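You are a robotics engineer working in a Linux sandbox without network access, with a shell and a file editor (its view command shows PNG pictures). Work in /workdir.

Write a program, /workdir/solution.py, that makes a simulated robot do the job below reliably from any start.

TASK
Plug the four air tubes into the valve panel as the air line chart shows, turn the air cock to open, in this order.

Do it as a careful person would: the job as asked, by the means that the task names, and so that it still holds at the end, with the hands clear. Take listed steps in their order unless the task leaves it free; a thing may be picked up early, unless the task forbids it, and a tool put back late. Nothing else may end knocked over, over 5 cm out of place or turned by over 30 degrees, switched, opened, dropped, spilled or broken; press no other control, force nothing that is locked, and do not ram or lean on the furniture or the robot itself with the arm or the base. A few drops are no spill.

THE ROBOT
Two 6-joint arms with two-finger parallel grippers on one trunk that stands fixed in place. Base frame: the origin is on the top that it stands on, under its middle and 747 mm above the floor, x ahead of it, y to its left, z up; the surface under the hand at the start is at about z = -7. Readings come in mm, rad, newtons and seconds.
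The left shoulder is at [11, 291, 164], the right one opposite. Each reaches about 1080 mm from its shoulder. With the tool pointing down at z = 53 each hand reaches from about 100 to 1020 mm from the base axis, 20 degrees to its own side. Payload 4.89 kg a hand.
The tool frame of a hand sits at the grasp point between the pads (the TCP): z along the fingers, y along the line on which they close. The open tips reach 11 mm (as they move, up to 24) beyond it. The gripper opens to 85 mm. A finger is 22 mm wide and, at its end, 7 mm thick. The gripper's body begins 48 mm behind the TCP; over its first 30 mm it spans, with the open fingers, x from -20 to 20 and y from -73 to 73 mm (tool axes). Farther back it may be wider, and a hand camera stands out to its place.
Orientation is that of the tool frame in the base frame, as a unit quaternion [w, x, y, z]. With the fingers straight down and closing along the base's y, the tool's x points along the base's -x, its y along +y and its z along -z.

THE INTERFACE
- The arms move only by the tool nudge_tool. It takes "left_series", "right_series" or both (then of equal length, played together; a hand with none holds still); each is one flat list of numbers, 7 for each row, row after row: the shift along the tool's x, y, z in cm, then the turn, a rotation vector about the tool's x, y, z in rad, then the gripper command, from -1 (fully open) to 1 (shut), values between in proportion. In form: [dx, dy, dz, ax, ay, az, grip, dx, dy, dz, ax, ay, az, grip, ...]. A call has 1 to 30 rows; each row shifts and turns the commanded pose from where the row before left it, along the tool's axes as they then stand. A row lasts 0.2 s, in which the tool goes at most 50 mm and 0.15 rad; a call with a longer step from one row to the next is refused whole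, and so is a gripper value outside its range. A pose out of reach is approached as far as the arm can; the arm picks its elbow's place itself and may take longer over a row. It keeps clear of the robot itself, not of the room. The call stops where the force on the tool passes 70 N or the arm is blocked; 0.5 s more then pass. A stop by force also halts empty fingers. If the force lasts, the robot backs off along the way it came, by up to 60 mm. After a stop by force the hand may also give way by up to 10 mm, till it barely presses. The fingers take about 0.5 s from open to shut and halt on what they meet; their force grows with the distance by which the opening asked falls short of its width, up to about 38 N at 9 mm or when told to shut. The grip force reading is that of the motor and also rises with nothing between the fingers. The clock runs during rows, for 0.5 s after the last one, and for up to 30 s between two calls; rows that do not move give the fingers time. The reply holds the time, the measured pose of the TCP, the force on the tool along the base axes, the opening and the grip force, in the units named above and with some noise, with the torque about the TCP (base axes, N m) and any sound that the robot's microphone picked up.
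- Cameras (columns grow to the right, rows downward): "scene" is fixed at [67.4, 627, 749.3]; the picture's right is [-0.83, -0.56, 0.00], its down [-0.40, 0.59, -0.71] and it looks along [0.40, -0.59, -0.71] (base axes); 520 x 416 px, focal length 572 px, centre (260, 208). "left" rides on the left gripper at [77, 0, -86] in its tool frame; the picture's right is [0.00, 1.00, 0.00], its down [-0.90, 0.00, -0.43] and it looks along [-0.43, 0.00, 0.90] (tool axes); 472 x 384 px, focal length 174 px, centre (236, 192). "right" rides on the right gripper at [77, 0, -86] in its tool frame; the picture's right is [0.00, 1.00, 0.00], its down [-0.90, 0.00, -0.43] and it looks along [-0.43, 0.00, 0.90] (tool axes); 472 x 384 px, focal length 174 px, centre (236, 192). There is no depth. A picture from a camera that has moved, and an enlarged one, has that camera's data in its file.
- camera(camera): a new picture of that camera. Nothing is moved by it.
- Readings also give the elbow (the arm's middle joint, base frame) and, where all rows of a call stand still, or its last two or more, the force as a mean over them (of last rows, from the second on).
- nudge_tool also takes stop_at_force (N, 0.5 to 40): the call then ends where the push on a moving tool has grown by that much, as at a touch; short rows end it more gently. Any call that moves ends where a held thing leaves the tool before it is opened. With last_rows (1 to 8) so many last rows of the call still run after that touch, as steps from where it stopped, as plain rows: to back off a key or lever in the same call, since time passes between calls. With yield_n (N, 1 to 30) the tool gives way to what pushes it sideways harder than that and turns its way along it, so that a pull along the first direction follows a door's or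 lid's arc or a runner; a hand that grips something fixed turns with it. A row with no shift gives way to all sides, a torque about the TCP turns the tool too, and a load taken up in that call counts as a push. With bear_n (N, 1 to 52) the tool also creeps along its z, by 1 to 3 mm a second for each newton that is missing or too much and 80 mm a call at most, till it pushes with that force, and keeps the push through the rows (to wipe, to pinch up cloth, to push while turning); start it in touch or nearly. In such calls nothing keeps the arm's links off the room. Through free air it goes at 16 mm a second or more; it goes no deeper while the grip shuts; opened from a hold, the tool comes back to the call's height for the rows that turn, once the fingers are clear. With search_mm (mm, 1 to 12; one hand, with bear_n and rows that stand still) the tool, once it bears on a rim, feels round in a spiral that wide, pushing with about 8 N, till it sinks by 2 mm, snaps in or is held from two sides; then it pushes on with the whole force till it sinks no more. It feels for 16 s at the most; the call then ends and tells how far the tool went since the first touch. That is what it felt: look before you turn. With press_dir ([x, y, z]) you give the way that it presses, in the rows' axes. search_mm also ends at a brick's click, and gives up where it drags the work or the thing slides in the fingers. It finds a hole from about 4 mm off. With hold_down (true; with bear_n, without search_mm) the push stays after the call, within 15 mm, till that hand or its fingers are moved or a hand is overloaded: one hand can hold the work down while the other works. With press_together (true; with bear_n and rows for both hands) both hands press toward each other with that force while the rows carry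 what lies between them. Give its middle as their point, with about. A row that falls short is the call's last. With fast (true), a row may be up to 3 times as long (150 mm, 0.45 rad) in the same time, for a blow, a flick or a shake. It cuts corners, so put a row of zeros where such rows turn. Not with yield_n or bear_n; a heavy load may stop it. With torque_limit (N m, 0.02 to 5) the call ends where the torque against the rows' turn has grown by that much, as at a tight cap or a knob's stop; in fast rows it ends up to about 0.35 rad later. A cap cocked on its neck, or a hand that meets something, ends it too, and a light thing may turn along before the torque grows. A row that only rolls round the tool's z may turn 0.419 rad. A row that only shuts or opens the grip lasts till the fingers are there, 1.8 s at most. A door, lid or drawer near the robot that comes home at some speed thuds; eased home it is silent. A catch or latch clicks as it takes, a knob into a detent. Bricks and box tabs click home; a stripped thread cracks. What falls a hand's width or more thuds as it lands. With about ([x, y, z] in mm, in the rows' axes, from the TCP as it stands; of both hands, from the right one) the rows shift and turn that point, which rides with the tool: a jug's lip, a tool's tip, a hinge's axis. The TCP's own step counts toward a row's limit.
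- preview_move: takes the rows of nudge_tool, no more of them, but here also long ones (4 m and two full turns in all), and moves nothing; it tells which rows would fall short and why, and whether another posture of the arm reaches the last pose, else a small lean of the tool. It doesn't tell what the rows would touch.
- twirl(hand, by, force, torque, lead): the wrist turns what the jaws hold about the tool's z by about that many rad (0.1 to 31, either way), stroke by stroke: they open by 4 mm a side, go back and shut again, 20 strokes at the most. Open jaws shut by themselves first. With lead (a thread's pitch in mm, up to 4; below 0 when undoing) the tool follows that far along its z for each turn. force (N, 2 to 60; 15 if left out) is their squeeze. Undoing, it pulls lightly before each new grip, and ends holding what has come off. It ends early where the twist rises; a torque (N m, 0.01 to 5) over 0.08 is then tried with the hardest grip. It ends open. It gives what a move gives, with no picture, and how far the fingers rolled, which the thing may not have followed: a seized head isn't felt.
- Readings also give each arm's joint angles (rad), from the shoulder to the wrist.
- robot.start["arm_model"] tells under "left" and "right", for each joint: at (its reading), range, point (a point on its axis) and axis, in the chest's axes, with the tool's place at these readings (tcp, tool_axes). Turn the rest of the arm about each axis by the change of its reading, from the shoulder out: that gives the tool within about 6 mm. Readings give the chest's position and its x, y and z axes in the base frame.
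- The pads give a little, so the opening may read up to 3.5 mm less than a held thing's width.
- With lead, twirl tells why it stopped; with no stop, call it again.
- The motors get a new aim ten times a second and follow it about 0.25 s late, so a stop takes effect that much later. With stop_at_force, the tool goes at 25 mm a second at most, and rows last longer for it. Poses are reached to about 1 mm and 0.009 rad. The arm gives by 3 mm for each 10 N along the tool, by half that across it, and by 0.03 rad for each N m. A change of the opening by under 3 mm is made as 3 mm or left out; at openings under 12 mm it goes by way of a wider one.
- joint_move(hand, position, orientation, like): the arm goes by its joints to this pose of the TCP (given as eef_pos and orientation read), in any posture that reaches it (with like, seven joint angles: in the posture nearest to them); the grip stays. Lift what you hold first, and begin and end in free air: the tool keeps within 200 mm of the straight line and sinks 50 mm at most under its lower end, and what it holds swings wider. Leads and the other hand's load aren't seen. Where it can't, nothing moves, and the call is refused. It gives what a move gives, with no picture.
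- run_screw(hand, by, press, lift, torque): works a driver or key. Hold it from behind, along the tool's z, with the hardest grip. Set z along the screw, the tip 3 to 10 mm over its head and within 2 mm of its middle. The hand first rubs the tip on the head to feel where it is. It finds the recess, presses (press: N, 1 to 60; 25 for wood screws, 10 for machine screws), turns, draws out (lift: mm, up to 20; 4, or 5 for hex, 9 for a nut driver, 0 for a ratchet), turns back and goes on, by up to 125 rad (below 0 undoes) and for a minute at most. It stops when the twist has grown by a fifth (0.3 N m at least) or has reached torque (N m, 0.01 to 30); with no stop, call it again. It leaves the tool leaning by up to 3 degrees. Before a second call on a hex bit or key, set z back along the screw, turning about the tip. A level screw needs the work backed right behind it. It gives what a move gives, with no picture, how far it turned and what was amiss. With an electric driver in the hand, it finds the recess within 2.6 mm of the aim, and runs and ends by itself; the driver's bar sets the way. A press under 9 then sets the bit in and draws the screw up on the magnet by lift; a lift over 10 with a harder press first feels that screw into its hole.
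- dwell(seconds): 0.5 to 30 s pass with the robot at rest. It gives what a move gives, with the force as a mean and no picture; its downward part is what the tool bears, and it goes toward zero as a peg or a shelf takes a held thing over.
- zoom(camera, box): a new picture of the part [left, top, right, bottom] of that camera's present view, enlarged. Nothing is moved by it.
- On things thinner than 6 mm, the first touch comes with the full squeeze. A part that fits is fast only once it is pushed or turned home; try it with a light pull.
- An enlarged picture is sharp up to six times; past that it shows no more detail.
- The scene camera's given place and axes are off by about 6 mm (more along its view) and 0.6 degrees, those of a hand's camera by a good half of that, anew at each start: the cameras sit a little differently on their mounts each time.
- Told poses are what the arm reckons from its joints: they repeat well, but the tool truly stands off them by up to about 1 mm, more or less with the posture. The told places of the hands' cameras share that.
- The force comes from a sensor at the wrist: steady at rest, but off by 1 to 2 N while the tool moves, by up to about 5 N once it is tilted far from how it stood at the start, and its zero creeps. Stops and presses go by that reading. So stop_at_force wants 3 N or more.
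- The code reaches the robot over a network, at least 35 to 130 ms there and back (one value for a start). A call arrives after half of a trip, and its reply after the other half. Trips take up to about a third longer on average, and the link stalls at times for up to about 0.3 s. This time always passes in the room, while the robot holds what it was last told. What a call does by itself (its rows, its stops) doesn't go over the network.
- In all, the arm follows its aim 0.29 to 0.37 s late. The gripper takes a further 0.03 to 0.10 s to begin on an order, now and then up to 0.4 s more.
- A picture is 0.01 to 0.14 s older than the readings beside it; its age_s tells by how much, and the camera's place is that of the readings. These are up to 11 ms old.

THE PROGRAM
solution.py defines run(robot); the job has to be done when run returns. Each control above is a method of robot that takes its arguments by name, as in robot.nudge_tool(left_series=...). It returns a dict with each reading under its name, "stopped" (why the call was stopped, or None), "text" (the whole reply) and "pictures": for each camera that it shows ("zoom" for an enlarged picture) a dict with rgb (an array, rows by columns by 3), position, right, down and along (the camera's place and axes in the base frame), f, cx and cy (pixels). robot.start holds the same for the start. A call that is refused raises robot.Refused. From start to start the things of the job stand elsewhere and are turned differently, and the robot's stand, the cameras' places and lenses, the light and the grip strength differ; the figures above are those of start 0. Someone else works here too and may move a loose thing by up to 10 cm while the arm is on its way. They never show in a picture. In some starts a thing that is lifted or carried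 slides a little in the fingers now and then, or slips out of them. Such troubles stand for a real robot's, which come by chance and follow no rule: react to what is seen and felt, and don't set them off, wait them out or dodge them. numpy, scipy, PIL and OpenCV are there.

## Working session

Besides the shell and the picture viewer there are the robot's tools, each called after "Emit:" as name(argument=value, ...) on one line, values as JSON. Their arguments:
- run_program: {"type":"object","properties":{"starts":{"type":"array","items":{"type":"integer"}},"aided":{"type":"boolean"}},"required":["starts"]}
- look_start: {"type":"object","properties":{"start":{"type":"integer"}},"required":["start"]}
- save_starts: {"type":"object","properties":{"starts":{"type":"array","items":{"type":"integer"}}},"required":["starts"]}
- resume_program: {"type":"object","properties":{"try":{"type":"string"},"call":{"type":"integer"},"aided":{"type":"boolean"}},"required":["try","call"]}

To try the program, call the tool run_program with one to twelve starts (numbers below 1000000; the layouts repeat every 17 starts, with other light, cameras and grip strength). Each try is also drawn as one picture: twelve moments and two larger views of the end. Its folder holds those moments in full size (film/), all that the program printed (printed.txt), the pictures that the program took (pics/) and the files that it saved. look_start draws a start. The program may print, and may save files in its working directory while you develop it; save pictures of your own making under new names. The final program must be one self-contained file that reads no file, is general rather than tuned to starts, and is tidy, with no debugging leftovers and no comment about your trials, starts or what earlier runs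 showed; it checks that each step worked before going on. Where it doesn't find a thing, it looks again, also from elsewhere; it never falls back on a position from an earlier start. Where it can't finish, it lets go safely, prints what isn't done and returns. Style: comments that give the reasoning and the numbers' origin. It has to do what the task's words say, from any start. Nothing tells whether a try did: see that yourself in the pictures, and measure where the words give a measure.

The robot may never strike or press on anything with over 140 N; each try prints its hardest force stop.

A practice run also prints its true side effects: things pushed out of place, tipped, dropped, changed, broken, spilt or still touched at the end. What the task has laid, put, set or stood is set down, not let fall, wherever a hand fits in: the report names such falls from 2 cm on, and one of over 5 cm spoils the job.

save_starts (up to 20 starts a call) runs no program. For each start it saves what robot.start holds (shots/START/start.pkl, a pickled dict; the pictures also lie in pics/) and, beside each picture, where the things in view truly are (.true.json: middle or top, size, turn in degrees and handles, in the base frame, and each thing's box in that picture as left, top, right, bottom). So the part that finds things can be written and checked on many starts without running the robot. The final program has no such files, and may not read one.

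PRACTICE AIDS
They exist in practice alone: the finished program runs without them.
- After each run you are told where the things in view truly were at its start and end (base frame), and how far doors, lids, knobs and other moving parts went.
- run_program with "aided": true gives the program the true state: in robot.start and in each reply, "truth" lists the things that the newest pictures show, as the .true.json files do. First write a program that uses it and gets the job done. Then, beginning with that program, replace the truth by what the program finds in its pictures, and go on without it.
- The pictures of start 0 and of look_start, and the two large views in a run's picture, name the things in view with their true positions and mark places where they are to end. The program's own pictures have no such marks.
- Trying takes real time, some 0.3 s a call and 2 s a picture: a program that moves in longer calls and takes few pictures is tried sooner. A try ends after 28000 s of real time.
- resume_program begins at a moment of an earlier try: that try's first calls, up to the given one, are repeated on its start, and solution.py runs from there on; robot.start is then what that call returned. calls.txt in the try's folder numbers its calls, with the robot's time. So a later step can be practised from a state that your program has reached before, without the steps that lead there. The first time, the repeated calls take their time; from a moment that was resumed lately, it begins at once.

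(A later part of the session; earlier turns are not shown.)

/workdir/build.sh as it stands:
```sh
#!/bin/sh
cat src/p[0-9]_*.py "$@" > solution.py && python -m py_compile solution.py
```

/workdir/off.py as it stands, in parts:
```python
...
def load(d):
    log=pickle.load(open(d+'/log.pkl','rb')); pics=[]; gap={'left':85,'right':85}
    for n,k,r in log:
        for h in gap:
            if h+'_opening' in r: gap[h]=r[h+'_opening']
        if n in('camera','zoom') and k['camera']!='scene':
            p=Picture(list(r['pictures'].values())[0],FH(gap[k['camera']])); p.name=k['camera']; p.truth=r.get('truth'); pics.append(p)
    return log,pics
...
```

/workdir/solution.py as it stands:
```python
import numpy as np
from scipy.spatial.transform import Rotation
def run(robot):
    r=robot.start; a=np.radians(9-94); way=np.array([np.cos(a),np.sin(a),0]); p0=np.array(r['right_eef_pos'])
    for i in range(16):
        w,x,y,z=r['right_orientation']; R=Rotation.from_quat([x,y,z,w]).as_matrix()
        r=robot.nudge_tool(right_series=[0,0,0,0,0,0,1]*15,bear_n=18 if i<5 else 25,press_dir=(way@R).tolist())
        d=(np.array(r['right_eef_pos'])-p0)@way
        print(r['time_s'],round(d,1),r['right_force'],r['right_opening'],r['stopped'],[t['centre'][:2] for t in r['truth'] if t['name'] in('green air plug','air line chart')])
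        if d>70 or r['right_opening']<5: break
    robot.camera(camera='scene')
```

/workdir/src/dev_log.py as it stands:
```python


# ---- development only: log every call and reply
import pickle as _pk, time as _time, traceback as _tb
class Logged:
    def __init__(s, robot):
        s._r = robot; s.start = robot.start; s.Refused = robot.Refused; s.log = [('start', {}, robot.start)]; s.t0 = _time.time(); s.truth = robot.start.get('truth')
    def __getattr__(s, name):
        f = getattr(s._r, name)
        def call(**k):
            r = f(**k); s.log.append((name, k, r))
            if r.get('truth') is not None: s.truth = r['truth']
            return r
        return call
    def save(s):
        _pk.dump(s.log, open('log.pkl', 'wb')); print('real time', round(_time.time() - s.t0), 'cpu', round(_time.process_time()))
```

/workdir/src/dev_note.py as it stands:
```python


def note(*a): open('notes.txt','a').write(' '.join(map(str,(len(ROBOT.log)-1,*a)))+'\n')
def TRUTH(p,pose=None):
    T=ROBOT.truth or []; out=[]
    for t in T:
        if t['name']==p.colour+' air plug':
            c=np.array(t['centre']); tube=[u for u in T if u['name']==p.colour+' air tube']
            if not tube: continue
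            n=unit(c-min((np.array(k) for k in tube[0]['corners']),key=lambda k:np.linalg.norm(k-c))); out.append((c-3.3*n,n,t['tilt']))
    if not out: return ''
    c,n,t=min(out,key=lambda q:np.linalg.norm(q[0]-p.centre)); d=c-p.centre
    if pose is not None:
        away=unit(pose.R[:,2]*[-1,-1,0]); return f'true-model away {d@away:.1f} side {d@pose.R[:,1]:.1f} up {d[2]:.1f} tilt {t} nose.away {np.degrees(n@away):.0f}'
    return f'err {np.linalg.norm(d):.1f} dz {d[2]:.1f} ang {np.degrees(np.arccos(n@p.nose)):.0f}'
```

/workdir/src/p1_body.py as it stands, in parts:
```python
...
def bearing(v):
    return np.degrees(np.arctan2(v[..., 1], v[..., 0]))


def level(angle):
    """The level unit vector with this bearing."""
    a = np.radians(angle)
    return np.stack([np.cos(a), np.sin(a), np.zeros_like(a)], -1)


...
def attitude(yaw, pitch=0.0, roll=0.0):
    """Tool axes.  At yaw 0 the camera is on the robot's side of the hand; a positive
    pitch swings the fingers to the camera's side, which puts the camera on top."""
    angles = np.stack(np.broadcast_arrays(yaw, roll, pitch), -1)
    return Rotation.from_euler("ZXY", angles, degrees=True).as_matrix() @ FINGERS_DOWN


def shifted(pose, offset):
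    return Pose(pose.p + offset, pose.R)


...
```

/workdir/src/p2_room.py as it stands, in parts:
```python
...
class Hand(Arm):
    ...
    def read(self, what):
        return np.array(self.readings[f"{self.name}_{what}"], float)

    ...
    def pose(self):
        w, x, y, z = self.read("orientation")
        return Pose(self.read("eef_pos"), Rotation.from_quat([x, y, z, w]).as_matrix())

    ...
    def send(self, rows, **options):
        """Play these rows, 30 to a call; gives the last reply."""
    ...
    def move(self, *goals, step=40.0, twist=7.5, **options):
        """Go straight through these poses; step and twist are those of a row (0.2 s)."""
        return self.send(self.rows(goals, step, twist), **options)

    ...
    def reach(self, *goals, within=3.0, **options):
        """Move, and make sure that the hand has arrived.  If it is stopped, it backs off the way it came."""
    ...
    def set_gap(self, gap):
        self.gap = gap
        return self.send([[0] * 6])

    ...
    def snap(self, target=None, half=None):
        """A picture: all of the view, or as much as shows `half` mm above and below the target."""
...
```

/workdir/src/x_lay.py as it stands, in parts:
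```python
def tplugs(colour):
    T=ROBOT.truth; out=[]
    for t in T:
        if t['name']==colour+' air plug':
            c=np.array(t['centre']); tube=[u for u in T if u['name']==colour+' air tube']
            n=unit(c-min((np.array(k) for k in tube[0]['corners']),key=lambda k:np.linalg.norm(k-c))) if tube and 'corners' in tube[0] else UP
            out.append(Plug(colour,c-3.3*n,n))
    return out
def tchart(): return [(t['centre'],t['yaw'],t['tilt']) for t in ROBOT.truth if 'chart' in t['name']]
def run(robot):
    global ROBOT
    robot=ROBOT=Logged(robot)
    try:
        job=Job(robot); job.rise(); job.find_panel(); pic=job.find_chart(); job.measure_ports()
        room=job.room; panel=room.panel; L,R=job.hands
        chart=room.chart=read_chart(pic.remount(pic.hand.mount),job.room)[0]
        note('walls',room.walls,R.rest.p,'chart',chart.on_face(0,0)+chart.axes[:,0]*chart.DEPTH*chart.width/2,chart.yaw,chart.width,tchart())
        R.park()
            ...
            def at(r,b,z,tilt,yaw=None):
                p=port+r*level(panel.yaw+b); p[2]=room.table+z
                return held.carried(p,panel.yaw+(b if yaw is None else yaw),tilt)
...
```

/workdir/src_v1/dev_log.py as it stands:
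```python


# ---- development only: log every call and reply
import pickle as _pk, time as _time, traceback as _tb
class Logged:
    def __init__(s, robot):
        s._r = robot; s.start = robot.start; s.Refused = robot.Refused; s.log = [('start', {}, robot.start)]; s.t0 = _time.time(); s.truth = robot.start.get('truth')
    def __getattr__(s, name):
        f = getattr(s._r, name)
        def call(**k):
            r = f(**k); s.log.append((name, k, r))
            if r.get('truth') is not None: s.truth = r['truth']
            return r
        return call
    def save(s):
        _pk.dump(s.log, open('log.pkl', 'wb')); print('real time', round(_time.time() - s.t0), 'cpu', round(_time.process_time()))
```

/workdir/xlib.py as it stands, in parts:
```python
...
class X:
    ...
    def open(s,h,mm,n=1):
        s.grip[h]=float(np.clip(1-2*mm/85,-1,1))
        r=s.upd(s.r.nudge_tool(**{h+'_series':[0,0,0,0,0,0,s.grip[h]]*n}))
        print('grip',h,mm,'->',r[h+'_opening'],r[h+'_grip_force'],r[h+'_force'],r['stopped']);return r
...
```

Emit:
resume_program(try="017_start12", call=58, aided=true)

```text
start 12: the program ran to its end; ended at 133 s after 17 calls; force stops 0; side effects: green tube b is still touched; air chart is still touched; picture: runs/018_start12/film.png
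truly, at the start (base frame, mm): blue air tube middle [272.0, 190.0, -4.0]; blue air plug middle [256.0, 389.0, -1.0], turned -5.0 degrees; blue air plug middle [332.0, 1.0, -1.0], turned -146.0 degrees; yellow air tube middle [456.0, 67.0, -4.0]; yellow air plug middle [338.0, 227.0, -1.0], turned -122.0 degrees; yellow air plug middle [562.0, -102.0, -1.0], turned 25.0 degrees; red air tube middle [385.0, 172.0, -1.0]; red air plug middle [367.0, 372.0, -1.0], turned 7.0 degrees; red air plug middle [392.0, -29.0, -1.0], turned 179.0 degrees; green air tube middle [497.0, 64.0, -1.0]; green air plug middle [402.0, 236.0, -1.0], turned -161.0 degrees; green air plug middle [618.0, -89.0, 0.0], turned -70.0 degrees; air cock middle [276.0, -156.0, 36.0], turned to 0.0 degrees (shut 0.0, open 90.0); air line chart middle [583.0, 226.0, 127.0], turned -81.0 degrees
truly, at the end (base frame, mm): blue air tube middle [272.0, 190.0, -4.0]; blue air plug middle [256.0, 389.0, -1.0], turned -5.0 degrees; yellow air tube middle [446.0, 62.0, -4.0]; yellow air plug middle [338.0, 227.0, -1.0], turned -122.0 degrees; yellow air plug middle [512.0, -125.0, -1.0], turned 5.0 degrees; red air tube middle [385.0, 172.0, -1.0]; red air plug middle [367.0, 372.0, -1.0], turned 7.0 degrees; red air plug middle [392.0, -29.0, -1.0], turned 179.0 degrees; green air tube middle [481.0, 48.0, 1.0]; green air plug middle [400.0, 229.0, -1.0], turned 23.0 degrees; green air plug middle [533.0, -144.0, 7.0], turned -111.0 degrees; air line chart middle [581.0, 220.0, 131.0], turned -82.0 degrees
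truly, parts that move: air cock turns from 0 (shut) to 90 (open) degrees: 0 at the start, 0 to 0 on the way, 0 at the end
76.7 6.4 [-0.9, 16.6, -1.1] 12.7 None [[400.0, 232.0], [533.0, -138.0], [581.0, 223.0]]
80.5 7.5 [-1.2, 18.3, -0.5] 12.7 None [[400.0, 232.0], [533.0, -139.0], [581.0, 222.0]]
84.2 7.5 [-0.9, 18.0, -0.7] 12.7 None [[400.0, 232.0], [533.0, -139.0], [581.0, 222.0]]
87.9 7.5 [-1.2, 18.3, -0.5] 12.7 None [[400.0, 232.0], [533.0, -139.0], [581.0, 222.0]]
91.7 7.5 [-0.7, 17.8, -0.5] 12.7 None [[400.0, 232.0], [533.0, -139.0], [581.0, 222.0]]
95.4 11.8 [-1.8, 23.9, 0.3] 12.7 None [[400.0, 229.0], [533.0, -143.0], [581.0, 221.0]]
99.1 12.5 [-1.7, 24.8, -0.2] 12.7 None [[400.0, 229.0], [533.0, -144.0], [581.0, 220.0]]
102.8 12.5 [-1.8, 24.7, 0.0] 12.7 None [[400.0, 229.0], [533.0, -144.0], [581.0, 220.0]]
106.6 12.5 [-1.5, 24.3, 0.2] 12.7 None [[400.0, 229.0], [533.0, -144.0], [581.0, 220.0]]
110.3 12.5 [-1.6, 24.8, -0.3] 12.7 None [[400.0, 229.0], [533.0, -144.0], [581.0, 220.0]]
114.0 12.5 [-1.4, 24.8, 0.1] 12.7 None [[400.0, 229.0], [533.0, -144.0], [581.0, 220.0]]
117.8 12.5 [-1.4, 24.7, 0.0] 12.7 None [[400.0, 229.0], [533.0, -144.0], [581.0, 220.0]]
121.5 12.5 [-1.4, 24.7, 0.0] 12.7 None [[400.0, 229.0], [533.0, -143.0], [581.0, 220.0]]
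125.2 12.5 [-1.4, 24.1, 0.3] 12.7 None [[400.0, 229.0], [533.0, -144.0], [581.0, 220.0]]
129.0 12.5 [-1.4, 24.3, 0.0] 12.7 None [[400.0, 229.0], [533.0, -144.0], [581.0, 220.0]]
132.7 12.5 [-1.5, 24.3, 0.0] 12.7 None [[400.0, 229.0], [533.0, -144.0], [581.0, 220.0]]
```

```bash
cd /workdir && python - <<'E'
import pickle
st=pickle.load(open('shots/12/start.pkl','rb'))
open('src/dev_resume.py','w').write(f'''

ARM_MODEL={st['arm_model']!r}
def resumed(robot):
    global ROBOT
    robot.start.setdefault('arm_model',ARM_MODEL)
    robot.start['pictures']={{n:robot.camera(camera=n)['pictures'][n] for n in('left','right')}}
    robot.start.update({{k:v for k,v in robot.dwell(seconds=0.5).items() if k!='pictures'}})
    ROBOT=Logged(robot); job=Job(ROBOT)
    for h in job.hands: h.gap=0 if h.read('grip_force')>10 else h.opening
    return job
''')
s=open('src/x_lay.py').read()
open('src/dev_note.py','a').write(s[:s.index('def run(')])
open('src/x_lay.py','w').write(s[s.index('def run('):])
E
cat > src/x_pull.py <<'E'
def run(robot):
    job=resumed(robot); L,R=job.hands; table=-7.5
    far=max(tplugs('green'),key=lambda p:p.centre[0])
    Rg=attitude(bearing(far.nose)+180); at=far.centre-30*far.nose; at[2]=table+1+24
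    g=Pose(at,Rg); R.gap=24; R.reach(shifted(g,200*UP),shifted(g,15*UP)); R.move(g,step=3,stop_at_force=5); R.set_gap(0); print('grip',R.opening)
    corner=np.array([520.,1,at[2]+4]); way=level(9-90+3); n=np.linalg.norm((at-corner)[:2])
    R.reach(shifted(R.pose,4*UP),Pose(corner+n*way,attitude(99)),step=15); p0=R.pose.p
    for f in (20,28,34,34,40,40,46,46,52,52):
        r=R.send(STILL*3,bear_n=f,press_dir=(way@R.pose.R).tolist()); d=(R.pose.p-p0)@way
        print(f,r['time_s'],round(d,1),r['right_force'],R.opening,r['stopped'],r.get('heard'),[t['centre'] for t in r['truth'] if t['name'] in('green air plug','air line chart')])
        if d>70 or R.opening<2: break
    robot.camera(camera='scene')
    R.set_gap(24); R.move(shifted(R.pose,200*UP)); R.gap=85; R.move(Pose(corner+[0,-40,150],attitude(0))); R.snap(corner,100)
    L.set_gap(34); L.move(shifted(L.pose,60*level(99)))
E
./build.sh src/dev_log.py src/dev_note.py src/dev_resume.py src/x_pull.py
```

```text
(no output)
```

Emit:
resume_program(try="017_start12", call=52, aided=true)

```text
start 12: the program ran to its end; ended at 108 s after 25 calls; force stops 0; side effects: none; picture: runs/019_start12/film.png
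truly, at the start (base frame, mm): blue air tube middle [272.0, 190.0, -4.0]; blue air plug middle [256.0, 389.0, -1.0], turned -5.0 degrees; blue air plug middle [332.0, 1.0, -1.0], turned -146.0 degrees; yellow air tube middle [456.0, 67.0, -4.0]; yellow air plug middle [338.0, 227.0, -1.0], turned -122.0 degrees; yellow air plug middle [562.0, -102.0, -1.0], turned 25.0 degrees; red air tube middle [385.0, 172.0, -1.0]; red air plug middle [367.0, 372.0, -1.0], turned 7.0 degrees; red air plug middle [392.0, -29.0, -1.0], turned 179.0 degrees; green air tube middle [497.0, 64.0, -1.0]; green air plug middle [402.0, 236.0, -1.0], turned -161.0 degrees; green air plug middle [618.0, -89.0, 0.0], turned -70.0 degrees; air cock middle [276.0, -156.0, 36.0], turned to 0.0 degrees (shut 0.0, open 90.0); air line chart middle [583.0, 226.0, 127.0], turned -81.0 degrees
truly, at the end (base frame, mm): blue air tube middle [272.0, 190.0, -4.0]; blue air plug middle [256.0, 389.0, -1.0], turned -5.0 degrees; blue air plug middle [332.0, 1.0, -1.0], turned -146.0 degrees; yellow air tube middle [449.0, 62.0, -4.0]; yellow air plug middle [339.0, 226.0, -1.0], turned -122.0 degrees; yellow air plug middle [526.0, -122.0, -1.0], turned 11.0 degrees; red air tube middle [385.0, 172.0, -1.0]; red air plug middle [366.0, 372.0, -1.0], turned 7.0 degrees; red air plug middle [391.0, -29.0, -1.0], turned 180.0 degrees; green air tube middle [503.0, -10.0, 1.0]; green air plug middle [411.0, 164.0, -1.0], turned 25.0 degrees; green air plug middle [555.0, -192.0, 0.0], turned -171.0 degrees; air cock middle [276.0, -156.0, 36.0], turned to 0.0 degrees (shut 0.0, open 90.0); air line chart middle [593.0, 180.0, 127.0], turned -79.0 degrees; new roller middle [125.0, 726.0, 17.0],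 turned 12.0 degrees
truly, parts that move: air cock turns from 0 (shut) to 90 (open) degrees: 0 at the start, 0 to 0 on the way, 0 at the end
grip 4.3
20 76.5 3.8 [-1.8, 16.1, 3.6] 4.3 None None [[397.0, 227.0, -1.0], [547.0, -134.0, 4.0], [584.0, 224.0, 129.0]]
28 79.1 9.8 [-2.2, 23.5, 1.8] 4.3 None None [[397.0, 219.0, -1.0], [549.0, -140.0, 3.0], [585.0, 222.0, 131.0]]
34 81.6 13.9 [-4.7, 32.3, -0.4] 4.3 None None [[397.0, 217.0, -1.0], [549.0, -143.0, 2.0], [585.0, 220.0, 132.0]]
34 84.2 15.5 [-3.9, 33.0, 1.2] 4.3 None None [[398.0, 215.0, -1.0], [549.0, -145.0, 2.0], [585.0, 220.0, 132.0]]
40 86.7 19.1 [-5.0, 37.8, 0.3] 4.3 None None [[398.0, 212.0, -1.0], [550.0, -149.0, 3.0], [585.0, 219.0, 132.0]]
40 89.2 21.6 [-4.8, 37.1, 0.4] 4.3 None None [[399.0, 210.0, -1.0], [550.0, -151.0, 3.0], [585.0, 219.0, 133.0]]
46 91.8 26.0 [-5.9, 41.9, 0.4] 4.3 None None [[399.0, 205.0, -1.0], [551.0, -155.0, 2.0], [586.0, 215.0, 133.0]]
46 94.3 29.6 [-5.4, 42.3, 0.0] 4.3 None None [[400.0, 201.0, -1.0], [552.0, -159.0, 3.0], [587.0, 211.0, 133.0]]
52 96.8 41.6 [-6.1, 40.6, 0.5] 4.3 None None [[401.0, 190.0, -1.0], [555.0, -171.0, 3.0], [588.0, 204.0, 133.0]]
52 99.1 63.9 [0.1, 0.0, 0.2] 4.3 stopped in row 9 (left hand): the held thing left the tool; the commanded pose is now the measured one None [[411.0, 164.0, -1.0], [559.0, -193.0, 3.0], [593.0, 179.0, 127.0]]
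```

```bash
cd /workdir && ls && ls src runs && wc -l src/*.py && cat build.sh
```

```text
__pycache__
build.sh
e1.py
e2.py
e3.py
e4.py
e5.py
e6.py
kin_test.py
meas.py
mo.py
mont.py
off.py
pics
rep.py
runs
shots
solution.py
src
src_v1
start0
t_chart.py
t_cock.py
t_col.py
t_feas.py
t_kin.py
t_mask.py
t_plug.py
t_prev.py
t_wall.py
t_wall0.py
t_x.py
tri1.py
truths.py
v
walls.pkl
xlib.py
runs:
003_start0
004_start0
005_start0
006_start0
007_start11
008_start1
008_start11
008_start13
008_start3
008_start6
008_start9
009_start0
010_start0
010_start9
011_start0
011_start9
012_start1
012_start11
012_start12
012_start3
012_start6
012_start9
014_start0
015_start0
016_start0
016_start12
017_start12
017_start3
018_start12
019_start12

src:
dev_aid.py
dev_log.py
dev_note.py
dev_resume.py
p1_body.py
p2_room.py
p3_panel.py
p4_chart.py
p5_plug.py
p6_sight.py
p7_cock.py
p8_job.py
x_lay.py
x_prev.py
x_pull.py
   10 src/dev_aid.py
   16 src/dev_log.py
   25 src/dev_note.py
   11 src/dev_resume.py
  179 src/p1_body.py
  361 src/p2_room.py
  119 src/p3_panel.py
   54 src/p4_chart.py
   65 src/p5_plug.py
  171 src/p6_sight.py
   31 src/p7_cock.py
  395 src/p8_job.py
   53 src/x_lay.py
   24 src/x_prev.py
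   14 src/x_pull.py
 1528 total
#!/bin/sh
cat src/p[0-9]_*.py "$@" > solution.py && python -m py_compile solution.py
```

```bash
cd /workdir && cat src/p1_body.py src/p2_room.py
```

```text
"""Plug the four air tubes into the valve panel as the chart shows, then open the air cock.

The plugs lie flat and the ports face up.  So each plug is gripped with the fingers
at 45 degrees to its axis: the hand leans 45 degrees one way to pick it up and 45
degrees the other way to push it in, and never has to lie level near the table.
One arm works at a time, the other waits at its side.

Lengths are in mm, angles in degrees, forces in N, unless a name or comment says otherwise.
"""
import itertools
from collections import namedtuple

import cv2
import numpy as np
from scipy import ndimage
from scipy.optimize import least_squares
from scipy.spatial import cKDTree
from scipy.spatial.distance import cdist
from scipy.spatial.transform import Rotation

UP = np.array([0.0, 0.0, 1.0])


class Setback(Exception):
    """A step did not work; the caller looks again and has another go."""


# --------------------------------------------------------------------------- geometry

# p: the TCP; R: the tool's axes as columns.  Both may be stacks of many poses.
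Pose = namedtuple("Pose", "p R")
FINGERS_DOWN = np.diag([-1.0, 1.0, -1.0])


def unit(v):
    v = np.asarray(v, float)
    return v / np.linalg.norm(v, axis=-1, keepdims=True)


def wrap(angle):
    return (angle + 180.0) % 360.0 - 180.0


def bearing(v):
    return np.degrees(np.arctan2(v[..., 1], v[..., 0]))


def level(angle):
    """The level unit vector with this bearing."""
    a = np.radians(angle)
    return np.stack([np.cos(a), np.sin(a), np.zeros_like(a)], -1)


def turn(axis, angle):
    return Rotation.from_rotvec(unit(axis) * np.radians(angle)).as_matrix()


def attitude(yaw, pitch=0.0, roll=0.0):
    """Tool axes.  At yaw 0 the camera is on the robot's side of the hand; a positive
    pitch swings the fingers to the camera's side, which puts the camera on top."""
    angles = np.stack(np.broadcast_arrays(yaw, roll, pitch), -1)
    return Rotation.from_euler("ZXY", angles, degrees=True).as_matrix() @ FINGERS_DOWN


def shifted(pose, offset):
    return Pose(pose.p + offset, pose.R)


def stacked(poses):
    return Pose(np.array([q.p for q in poses]), np.array([q.R for q in poses]))


def box_distance(points, low, high):
    """Signed distance from points to an axis-parallel box."""
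    d = np.maximum(low - points, points - high)
    return np.linalg.norm(np.maximum(d, 0), axis=-1) + np.minimum(d.max(-1), 0)


def segment_distance(points, a, b):
    t = np.clip(((points - a) * (b - a)).sum(-1) / ((b - a) ** 2).sum(-1), 0, 1)
    return np.linalg.norm(points - a - t[..., None] * (b - a), axis=-1)


# --------------------------------------------------------------------------- the arm

# Link lengths and offsets, as robot.start["arm_model"] gives them.
UPPER_ARM, FOREARM, WRIST_ASIDE, WRIST_LINK, WRIST_TO_TCP = 425.0, 392.0, 134.0, 100.0, 242.0
CAMERA_AT = np.array([77.0, 0.0, -86.0])
CAMERA_AXES = np.array([[0, 1, 0], [-0.9028, 0, -0.43], [-0.43, 0, 0.9028]])  # right, down, along
FULL_GAP = 85.0
PAD_HALF_WIDTH, PAD_THICKNESS = 11.0, 7.0


def tip_reach(gap):
    """How far the fingertips stand beyond the TCP: 24 shut, 11 open, on an arc between."""
    return 24.0 - 13.0 * (gap / FULL_GAP) ** 3


def hand_balls(gap):
    """Balls (x, y, z, radius; tool frame) that cover the gripper and its camera."""
    tip, half = tip_reach(gap), gap / 2
    balls = [(0, 0, -72, 36), (0, 0, -100, 41), (0, 0, -130, 42), (77, 0, -86, 26), (52, 0, -104, 22)]
    for s in (-1, 1):
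        balls += [(x, s * (half + 3.5), tip - z, 4) for x in (-7, 0, 7) for z in (4, 12)]
        balls += [(0, s * (half + 6), tip - 24, 12), (0, s * (half + 11), tip - 42, 14),
                  (0, s * (0.7 * half + 24), tip - 62, 18), (0, s * (0.3 * half + 40), -62, 20)]
    return np.array(balls, float)


class Arm:
    """Kinematics of one arm in its usual posture (elbow up), for stacks of poses."""

    WRIST, HAND = 14, 22

    def __init__(self, name, start):
        self.name = name
        self.side = 1.0 if name == "left" else -1.0
        model = start["arm_model"][name]
        self.base = np.array(start["chest position"]) + model["point"][0]
        self.limits = np.delete(np.degrees(model["range"]), 2, axis=0)  # the third joint is a dummy

    def solve(self, pose):
        """Joint angles (nan out of reach) and the joints' places."""
        x, z = pose.R[..., 0], pose.R[..., 2]
        wrist = pose.p - WRIST_TO_TCP * z
        out = wrist - self.base
        with np.errstate(invalid="ignore"):
            heading = bearing(out) + self.side * np.degrees(
                np.arcsin(WRIST_ASIDE / np.hypot(out[..., 0], out[..., 1])))
            ahead, across = level(heading), level(heading + 90)
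            link = unit(np.cross(z, across))
            knuckle = wrist - WRIST_LINK * link
            r, h = ((knuckle - self.base) * ahead).sum(-1), knuckle[..., 2] - self.base[2]
            bend = np.arccos((r * r + h * h - UPPER_ARM ** 2 - FOREARM ** 2) / (2 * UPPER_ARM * FOREARM))
        lift = np.arctan2(r, h) - np.arctan2(FOREARM * np.sin(bend), UPPER_ARM + FOREARM * np.cos(bend))
        joints = np.degrees(np.stack([
            -self.side * np.radians(heading), lift, bend,
            lift + bend - np.arctan2(-link[..., 2], (link * ahead).sum(-1)),
            np.arccos(np.clip(-self.side * (z * across).sum(-1), -1, 1)),
            self.side * np.arctan2((np.cross(link, x) * z).sum(-1), -(link * x).sum(-1))], -1))
        inward = -self.side * across
        elbow = self.base + UPPER_ARM * (np.sin(lift)[..., None] * ahead + np.cos(lift)[..., None] * UP)
        places = dict(shoulder=self.base + 138 * inward, upper_end=elbow + 138 * inward, elbow=elbow,
                      fore_end=knuckle - WRIST_ASIDE * inward, knuckle=knuckle, wrist=wrist,
                      inward=inward, link=link, z=z, heading=heading)
        return joints, places

    def slack(self, joints):
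        """Degrees to the nearest joint limit; negative beyond it or out of reach."""
        room = np.minimum(joints - self.limits[:, 0], self.limits[:, 1] - joints).min(-1)
        return np.nan_to_num(room, nan=-90.0)

    def balls(self, pose, gap):
        """Joint angles, the joints' places, and the centres and radii of balls that cover
        the arm from the shoulder out; those of the wrist and of the hand begin at WRIST and HAND."""
        joints, at = self.solve(pose)
        links = [(at["shoulder"] + t * (at["upper_end"] - at["shoulder"]), 58) for t in np.linspace(0, 1, 7)]
        links += [(at["elbow"] + t * (at["fore_end"] - at["elbow"]), 50) for t in np.linspace(0, 0.85, 7)]
        links += [(at["fore_end"] + d * at["inward"], 48) for d in (-12, 55)]
        links += [(at["knuckle"] + d * at[way], 45) for d, way in ((12, "inward"), (-18, "link"), (50, "link"))]
        links += [(at["wrist"] + d * at["z"], 45) for d in (-20, 30, 75)]
        hand = hand_balls(gap)
        centres = np.concatenate([np.stack([centre for centre, _ in links], -2),
                                  pose.p[..., None, :] + hand[:, :3] @ np.swapaxes(pose.R, -1, -2)], -2)
        return joints, at, centres, np.concatenate([[radius for _, radius in links], hand[:, 3]])

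    def angles(self, pose):
        """Yaw, pitch and roll, the yaw unwrapped so that the last joint never crosses its stop."""
        yaw, roll, pitch = Rotation.from_matrix(pose.R @ FINGERS_DOWN).as_euler("ZXY", degrees=True)
        joints, at = self.solve(pose)
        near = np.nan_to_num(self.side * joints[5] + at["heading"], nan=yaw)
        return np.array([near + wrap(yaw - near), pitch, roll])

    def between(self, a, b, step=40.0, twist=7.5):
        """Poses from a (left out) to b, straight in place and angles, one for each row."""
        start, end = self.angles(a), self.angles(b)
        n = max(np.linalg.norm(b.p - a.p) / step, np.linalg.norm(end - start) / twist, 1)
        t = np.linspace(0, 1, int(np.ceil(n)) + 1)[1:, None]
        return Pose(a.p + t * (b.p - a.p), attitude(*(start + t * (end - start)).T))


# --------------------------------------------------------------------------- the room

class Panel:
    """The valve panel.  Its own frame: x toward the chart, y along the row toward port A,
    z up, origin amid the mouths of ports 1 to 4.  The sizes were measured in close
    pictures of a panel with a port pitch of 35.4; `scale` fits them to the one at hand."""

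    PORTS = {"A": (11.8, 190.2), "B": (11.8, 116.2), "1": (0, 53.1), "2": (0, 17.7),
             "3": (0, -17.7), "4": (0, -53.1), "C": (11.8, -116.2), "D": (11.8, -190.2)}
    MOUTH_HEIGHT = 51.8     # of all ports, over the table
    RING_RADIUS = 4.6       # the bright rim of a port's bore
    COCK = (45.5, -276.1, -7.0)     # where the lever meets its axis
    LEVER = (17.0, 62.0)    # the red sleeve, from the axis
    PLATE = ((-44, -331, -60), (68, 254, -46))
    BLOCK = ((-15, -75, -50), (57, 75, -19))
    CYLINDERS = (((-3, 101, -50), (28, 200, -18)), ((-3, -200, -50), (28, -101, -18)))
    FITTINGS = (((30, -65, -20), (55, 65, -3)),         # solenoids
                ((4, 200, -38), (20, 230, -22)), ((4, -230, -38), (20, -200, -22)),     # rods
                ((41, -260, -40), (51, -75, -28)),      # pipe
                ((34, -298, -50), (57, -254, -3)), ((-20, -282, -11), (46, -270, -3)))  # cock, lever

    def __init__(self, origin, yaw, scale=1.0, port_shifts=np.zeros((8, 2))):
        self.origin, self.yaw, self.scale = np.array(origin, float), yaw, scale
        self.axes = turn(UP, yaw)
        self.ports = {name: self.place((*(at + shift), 0))
                      for (name, at), shift in zip(self.PORTS.items(), port_shifts)}

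    def place(self, local):
        return self.origin + self.scale * np.asarray(local, float) @ self.axes.T

    def local(self, points):
        return (points - self.origin) @ self.axes / self.scale

    def solids(self, margin):
        return [self.place(list(itertools.product(*zip(np.subtract(low, margin), np.add(high, margin)))))
                for low, high in (self.PLATE, self.BLOCK, *self.CYLINDERS, *self.FITTINGS)]

    def distance(self, points):
        q = self.local(points)
        boxes = [self.PLATE, self.BLOCK, *self.CYLINDERS, *self.FITTINGS]
        boxes += [((x - 8, y - 8, -20), (x + 8, y + 8, 0)) for x, y in self.PORTS.values()]
        return self.scale * np.min([box_distance(q, *np.array(b, float)) for b in boxes], 0)


class Chart:
    """The chart, a tent of card.  Its own frame: x into it, y to the left along its face,
    z up, origin on the table amid its front edge; sizes are parts of its width."""

    DEPTH, HEIGHT, RIDGE = 0.46, 0.632, 0.365

    def __init__(self, origin, yaw, width):
        self.origin, self.yaw, self.width = np.array(origin, float), yaw, width
        self.axes = turn(UP, yaw)

    def on_face(self, left, up):
        """The point of the face this far left of its middle and this far up it (0 to 1)."""
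        left, up = np.broadcast_arrays(left, up)
        return self.origin + self.width * np.stack([self.RIDGE * up, left, self.HEIGHT * up], -1) @ self.axes.T

    def distance(self, points):
        q = (points - self.origin) @ self.axes
        face = q @ unit([-self.HEIGHT, 0, self.RIDGE])
        d = np.stack([np.maximum(face, -q[..., 0]), np.abs(q[..., 1]) - self.width / 2,
                      q[..., 2] - self.HEIGHT * self.width], -1)
        return np.linalg.norm(np.maximum(d, 0), axis=-1) + np.minimum(d.max(-1), 0)


class Room:
    """What the arms must keep clear of, as far as it is known yet."""

    def __init__(self):
        self.table = -5.0       # the robot stands on it, on plates of about this height
        self.walls = []
        self.panel = None
        self.chart = None
        self.seated = {}        # port name: colour of the plug in it

    def fixed_distance(self, points):
        """To the trunk (post, head and mast), the walls and the chart."""
        distances = [segment_distance(points, np.zeros(3), 170 * UP) - 50,
                     np.linalg.norm(points - [35, 0, 130], axis=-1) - 35,
                     segment_distance(points, 170 * UP, np.array([-330.0, 0, 900])) - 32]
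        # The walls stand some 20 mm behind the line at which the bench hides them.
        distances += [far + 10 - points @ outward for outward, far in self.walls]
        # Until it is found, the chart is somewhere beyond the tubes, and lower than the hands start.
        distances.append(self.chart.distance(points) if self.chart else
                         box_distance(points, np.array([340.0, -900, -50]), np.array([1200.0, 900, 290])))
        return np.min(distances, 0)

    def low_distance(self, points):
        """To the table and the panel."""
        d = points[..., 2] - self.table
        return d if self.panel is None else np.minimum(d, self.panel.distance(points))

    def arch_distance(self, points):
        """To the space in which the tubes that are plugged in may stand."""
        if not self.seated:
            return np.full(points.shape[:-1], np.inf)
        along = [Panel.PORTS[name][1] for name in self.seated]
        return box_distance(self.panel.local(points), np.array([-70, min(along) - 25, -50]),
                            np.array([35, max(along) + 25, 175]))


# --------------------------------------------------------------------------- pictures

class Picture:
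    """A picture with its camera, whose mount can be corrected afterwards."""

    def __init__(self, data, hand):
        self.rgb, self.f, self.hand, self.gap = data["rgb"], data["f"], hand, hand.gap
        self.centre = np.array([data["cx"], data["cy"]]) - 0.5  # cx and cy count from a pixel's edge
        self.told_at = np.array(data["position"], float)
        self.told_axes = np.array([data["right"], data["down"], data["along"]], float)
        R = self.told_axes.T @ CAMERA_AXES
        self.tool = Pose(self.told_at - R @ CAMERA_AT, R)
        self.remount(hand.mount)

    def remount(self, mount):
        """mount: the camera's shift (mm) and turn (degrees) on the hand, in the tool's axes."""
        self.at = self.told_at + self.tool.R @ mount[:3]
        self.axes = Rotation.from_rotvec(self.tool.R @ np.radians(mount[3:])).apply(self.told_axes)
        return self

    def project(self, points):
        q = (points - self.at) @ self.axes.T
        return self.centre + self.f * q[..., :2] / np.maximum(q[..., 2:], 1.0)

    def ray(self, pixels):
        q = (np.asarray(pixels, float) - self.centre) / self.f
        return unit(np.concatenate([q, np.ones_like(q[..., :1])], -1) @ self.axes)

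    def on_level(self, pixels, z):
        ray = self.ray(pixels)
        return self.at + ray * (z - self.at[2]) / ray[..., 2:]

    def sample(self, image, points, outside=0.0):
        """The image's values where these points appear."""
        uv = self.project(points).astype(np.float32)
        rows = uv if uv.ndim == 3 else uv.reshape(1, -1, 2)
        values = cv2.remap(image, rows, None, cv2.INTER_LINEAR, borderMode=cv2.BORDER_CONSTANT,
                           borderValue=(outside,) * 4)
        return values.reshape(uv.shape[:-1] + image.shape[2:])

    def shade(self, solids):
        """True where any of these convex solids, each given by its corners, appears."""
        mask = np.zeros(self.rgb.shape[:2], np.uint8)
        for corners in solids:
            uv = np.clip(self.project(np.array(corners, float)), -3e4, 3e4)
            cv2.fillConvexPoly(mask, cv2.convexHull(np.round(uv).astype(np.int32)), 1)
        return mask > 0

    def unhidden(self):
        """True where the hand's own fingers and body are not in the way."""
        tip, half = tip_reach(self.gap), self.gap / 2
        parts = [[(x, y, z) for x in (-22, 22) for y in (-45, 45) for z in (-47, -75)]]
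        for s in (-1, 1):
            parts.append([(x, s * y, z) for x in (-12, 12) for y, z in
                          ((half - 1, tip + 1), (half + 9, tip + 1), (half - 1, tip - 45), (half + 18, tip - 45))])
            parts.append([(x, s * y, z) for x in (-20, 20) for y, z in
                          ((half, tip - 40), (half + 30, tip - 36), (0.3 * half, -70), (78, -70))])
        return ~self.shade(self.tool.p + np.array(corners, float) @ self.tool.R.T for corners in parts)


def level_grid(centre, half_x, half_y, step, axes=np.eye(3)):
    """Points of a level rectangle, rows along the first axis and columns along the second."""
    x, y = np.meshgrid(np.arange(-half_x, half_x + step / 2, step),
                       np.arange(-half_y, half_y + step / 2, step), indexing="ij")
    return centre + x[..., None] * axes[:, 0] + y[..., None] * axes[:, 1]


# --------------------------------------------------------------------------- moving a hand

LEASH = 345.0   # a tube is about 360 long between its plugs; a held end stays this near the other


class Hand(Arm):
    """One arm with its gripper and camera."""

    def __init__(self, name, robot, readings, room):
        super().__init__(name, robot.start)
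        self.robot, self.readings, self.room = robot, readings, room
        self.gap = FULL_GAP         # the opening asked for
        self.mount = np.zeros(6)
        self.other = None
        self.leash = None           # while it holds a tube's second end: the port with the first
        # It waits at its own side, high enough for the other hand to work beneath it.
        self.rest = Pose(np.array([400.0, self.side * 380, 500]), attitude(0))
        self.station = self.rest    # where it is while the other hand works

    def read(self, what):
        return np.array(self.readings[f"{self.name}_{what}"], float)

    @property
    def pose(self):
        w, x, y, z = self.read("orientation")
        return Pose(self.read("eef_pos"), Rotation.from_quat([x, y, z, w]).as_matrix())

    @property
    def opening(self):
        return float(self.read("opening"))

    def clearance(self, pose, gap=None, working=False):
        """Room to spare (mm) at each pose, beyond a safe margin; negative where it won't do.
        A working hand may go among the tubes and put its fingertips to the table or the panel."""
        room, other = self.room, self.other
        joints, at, points, radii = self.balls(pose, max(self.opening, self.gap) if gap is None else gap)
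        margin = np.where(np.arange(len(radii)) < self.HAND, 12.0, 3.0 if working else 20.0)
        low_margin = np.where(working & (radii < 15), -np.inf, margin)
        spare = np.minimum(room.fixed_distance(points) - margin, room.low_distance(points) - low_margin)
        if not working:
            spare = np.minimum(spare, room.arch_distance(points))
        # The arm's own links, as thick as the robot's controller takes them to be.
        shoulder, upper_end, elbow, fore_end = (
            at[k][..., None, :] for k in ("shoulder", "upper_end", "elbow", "fore_end"))
        for first, a, b, radius in ((self.WRIST, shoulder, upper_end, 82), (self.WRIST, shoulder, self.base, 90),
                                    (self.HAND, elbow, fore_end, 62),
                                    *((self.WRIST, arm.base * [1, 1, 0], arm.base, 85) for arm in (self, other))):
            spare[..., first:] = np.minimum(spare[..., first:], segment_distance(points[..., first:, :], a, b) - radius)
        _, _, centres, sizes = other.balls(other.station, FULL_GAP)
        apart = cdist(points.reshape(-1, 3), centres[sizes > 10]) - sizes[sizes > 10]
        spare = np.minimum(spare, apart.min(1).reshape(spare.shape) - 28)
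        spare = np.nan_to_num((spare - radii).min(-1), nan=-300)
        if self.leash is not None:
            spare = np.minimum(spare, LEASH - np.linalg.norm(pose.p - self.leash, axis=-1))
        # A degree of room in a joint is counted as 3 mm, and 4 degrees are kept in hand.
        return np.minimum(spare, 3 * (self.slack(joints) - 4))

    def routes(self, start, goal):
        """Those of some simple ways (straight, or by a few high points) that are clear, the shortest first."""
        def raised(pose, z, angles=None):
            R = pose.R if angles is None else attitude(*angles)
            return Pose(np.array([*pose.p[:2], max(z, pose.p[2])]), R)

        def length(way):
            return sum(len(self.between(a, b).p) for a, b in zip([start] + way, way))

        def clear(a, b):
            poses = self.between(a, b, 20, 6)
            # Near its ends a way may be as tight as the ends themselves are.
            return all(np.all(self.clearance(poses, working=working) >= np.min([
                np.minimum(0, tight - 2 + 0.15 * np.linalg.norm(poses.p - p, axis=-1))
                for p, tight in zip(ends.p, tightness[working])], 0)) for working in (False, True))

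        ends = stacked([start, goal])
        tightness = {working: self.clearance(ends, working=working) for working in (False, True)}
        yaws = self.angles(start)[0], self.angles(goal)[0]
        ways = [[]]
        for z in (140, 240, 340, 420):
            if z > ends.p[:, 2].min():
                ways += [[raised(start, z)], [raised(goal, z)], [raised(start, z), raised(goal, z)]]
            ways.append([raised(start, z, (yaws[0], 0, 0)), raised(goal, z, (yaws[1], 0, 0))])
            for x, y in ((330, 0), (380, 250 * self.side), (420, -100 * self.side)):
                hub = Pose(np.array([x, y, z], float), attitude(np.mean(yaws)))
                ways += [[hub], [raised(start, z), hub, raised(goal, z)]]
        for way in sorted((w + [goal] for w in ways), key=length):
            if all(clear(a, b) for a, b in zip([start] + way, way)):
                yield way

    def rows(self, goals, step, twist):
        """Rows of a shift (mm) and a turn (rad) in the tool's axes that lead straight through these poses."""
        rows, now = [], self.pose
        for goal in goals:
            for p, R in zip(*self.between(now, goal, step, twist)):
                rows.append([*((p - now.p) @ now.R), *Rotation.from_matrix(now.R.T @ R).as_rotvec()])
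                now = Pose(p, R)
        return rows

    def series(self, rows):
        grip = np.clip(1 - 2 * self.gap / FULL_GAP, -1, 1)
        return {f"{self.name}_series": [float(v) for row in rows for v in (*np.divide(row[:3], 10), *row[3:], grip)]}

    def send(self, rows, **options):
        """Play these rows, 30 to a call; gives the last reply."""
        for i in range(0, len(rows), 30):
            reply = self.robot.nudge_tool(**self.series(rows[i:i + 30]), **options)
            self.readings.update(reply)
            if reply["stopped"] or "out of reach" in reply["text"]:
                break
        return reply

    def move(self, *goals, step=40.0, twist=7.5, **options):
        """Go straight through these poses; step and twist are those of a row (0.2 s)."""
        return self.send(self.rows(goals, step, twist), **options)

    def in_reach(self, *goals):
        """Whether the robot itself would go through these poses.  A preview takes 30 rows, but long ones."""
        coarse = (self.rows(goals, 40 * k, 7.5 * k) for k in (1, 1.5, 2, 3, 5, 100))
        rows = next(rows for rows in coarse if len(rows) <= 30)
        return "fall short" not in self.robot.preview_move(**self.series(rows))["text"]

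    def off_by(self, goal):
        """How far the tool is from a pose, a degree counted as a millimetre."""
        now = self.pose
        return max(np.linalg.norm(goal.p - now.p), np.degrees(Rotation.from_matrix(now.R.T @ goal.R).magnitude()))

    def reach(self, *goals, within=3.0, **options):
        """Move, and make sure that the hand has arrived.  If it is stopped, it backs off the way it came."""
        way = [self.pose, *goals]
        reply = self.move(*goals, **options)
        if not reply["stopped"] and within < self.off_by(goals[-1]) < 25:
            reply = self.move(goals[-1], step=10)
        if "blocked" in (reply["stopped"] or ""):
            trail = way[:1] + [Pose(*pose) for a, b in zip(way, goals) for pose in zip(*self.between(a, b))]
            self.move(trail[max(0, np.argmin([self.off_by(pose) for pose in trail]) - 2)], step=20)
        if reply["stopped"] or self.off_by(goals[-1]) > max(within, 3.0):
            raise Setback(f"the {self.name} hand did not arrive: {reply['stopped'] or 'it fell short'}")

    def way_to(self, goal, *onward):
        """A clear way to the goal, and from there straight through any further poses; or None."""
        ways = (way + list(onward) for way in itertools.islice(self.routes(self.pose, goal), 5))
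        return next((way for way in ways if self.in_reach(*way)), None)

    def travel(self, goal, *onward, **options):
        way = self.way_to(goal, *onward)
        if way is None:
            raise Setback(f"no clear way for the {self.name} hand")
        self.reach(*way, **options)

    def set_gap(self, gap):
        self.gap = gap
        return self.send([[0] * 6])

    def park(self):
        if self.off_by(self.rest) > 10:
            self.travel(self.rest, within=10)

    def snap(self, target=None, half=None):
        """A picture: all of the view, or as much as shows `half` mm above and below the target."""
        if target is None:
            return Picture(self.robot.camera(camera=self.name)["pictures"][self.name], self)
        lens, pose = self.robot.start["pictures"][self.name], self.pose
        q = CAMERA_AXES @ ((target - pose.p) @ pose.R - CAMERA_AT - self.mount[:3])
        size = np.array(lens["rgb"].shape[1::-1])
        reach = size / 2 * np.clip(lens["f"] * half / q[2] / (size[1] / 2), 1 / 6, 0.9)
        middle = np.clip([lens["cx"], lens["cy"]] + lens["f"] * q[:2] / q[2], reach, size - reach)
        box = [int(round(v)) for v in (*(middle - reach), *(middle + reach))]
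        return Picture(self.robot.zoom(camera=self.name, box=box)["pictures"]["zoom"], self)

    @staticmethod
    def eye_pose(eye, target, yaw, inward):
        """The pose with the camera at `eye` that has the target `inward` degrees from the tool's z,
        toward the fingers.  The fingertips are at 31, the picture's upper edge at -22."""
        sight = unit(target - eye)
        top = unit(-level(yaw) + (level(yaw) @ sight) * sight)
        c, s = np.cos(np.radians(inward)), np.sin(np.radians(inward))
        x, z = c * top - s * sight, c * sight + s * top
        R = np.column_stack([x, np.cross(z, x), z])
        return Pose(eye - R @ CAMERA_AT, R)

    def go_to_first(self, poses):
        """Go to the first of these poses that is clear and can be reached; tells whether there was one."""
        poses = list(poses)
        spare = self.clearance(stacked(poses))
        for pose in [q for q, s in zip(poses, spare) if s > 0][:6]:
            way = self.way_to(pose)
            if way:
                self.reach(*way, within=10)
                return True
        return False
```

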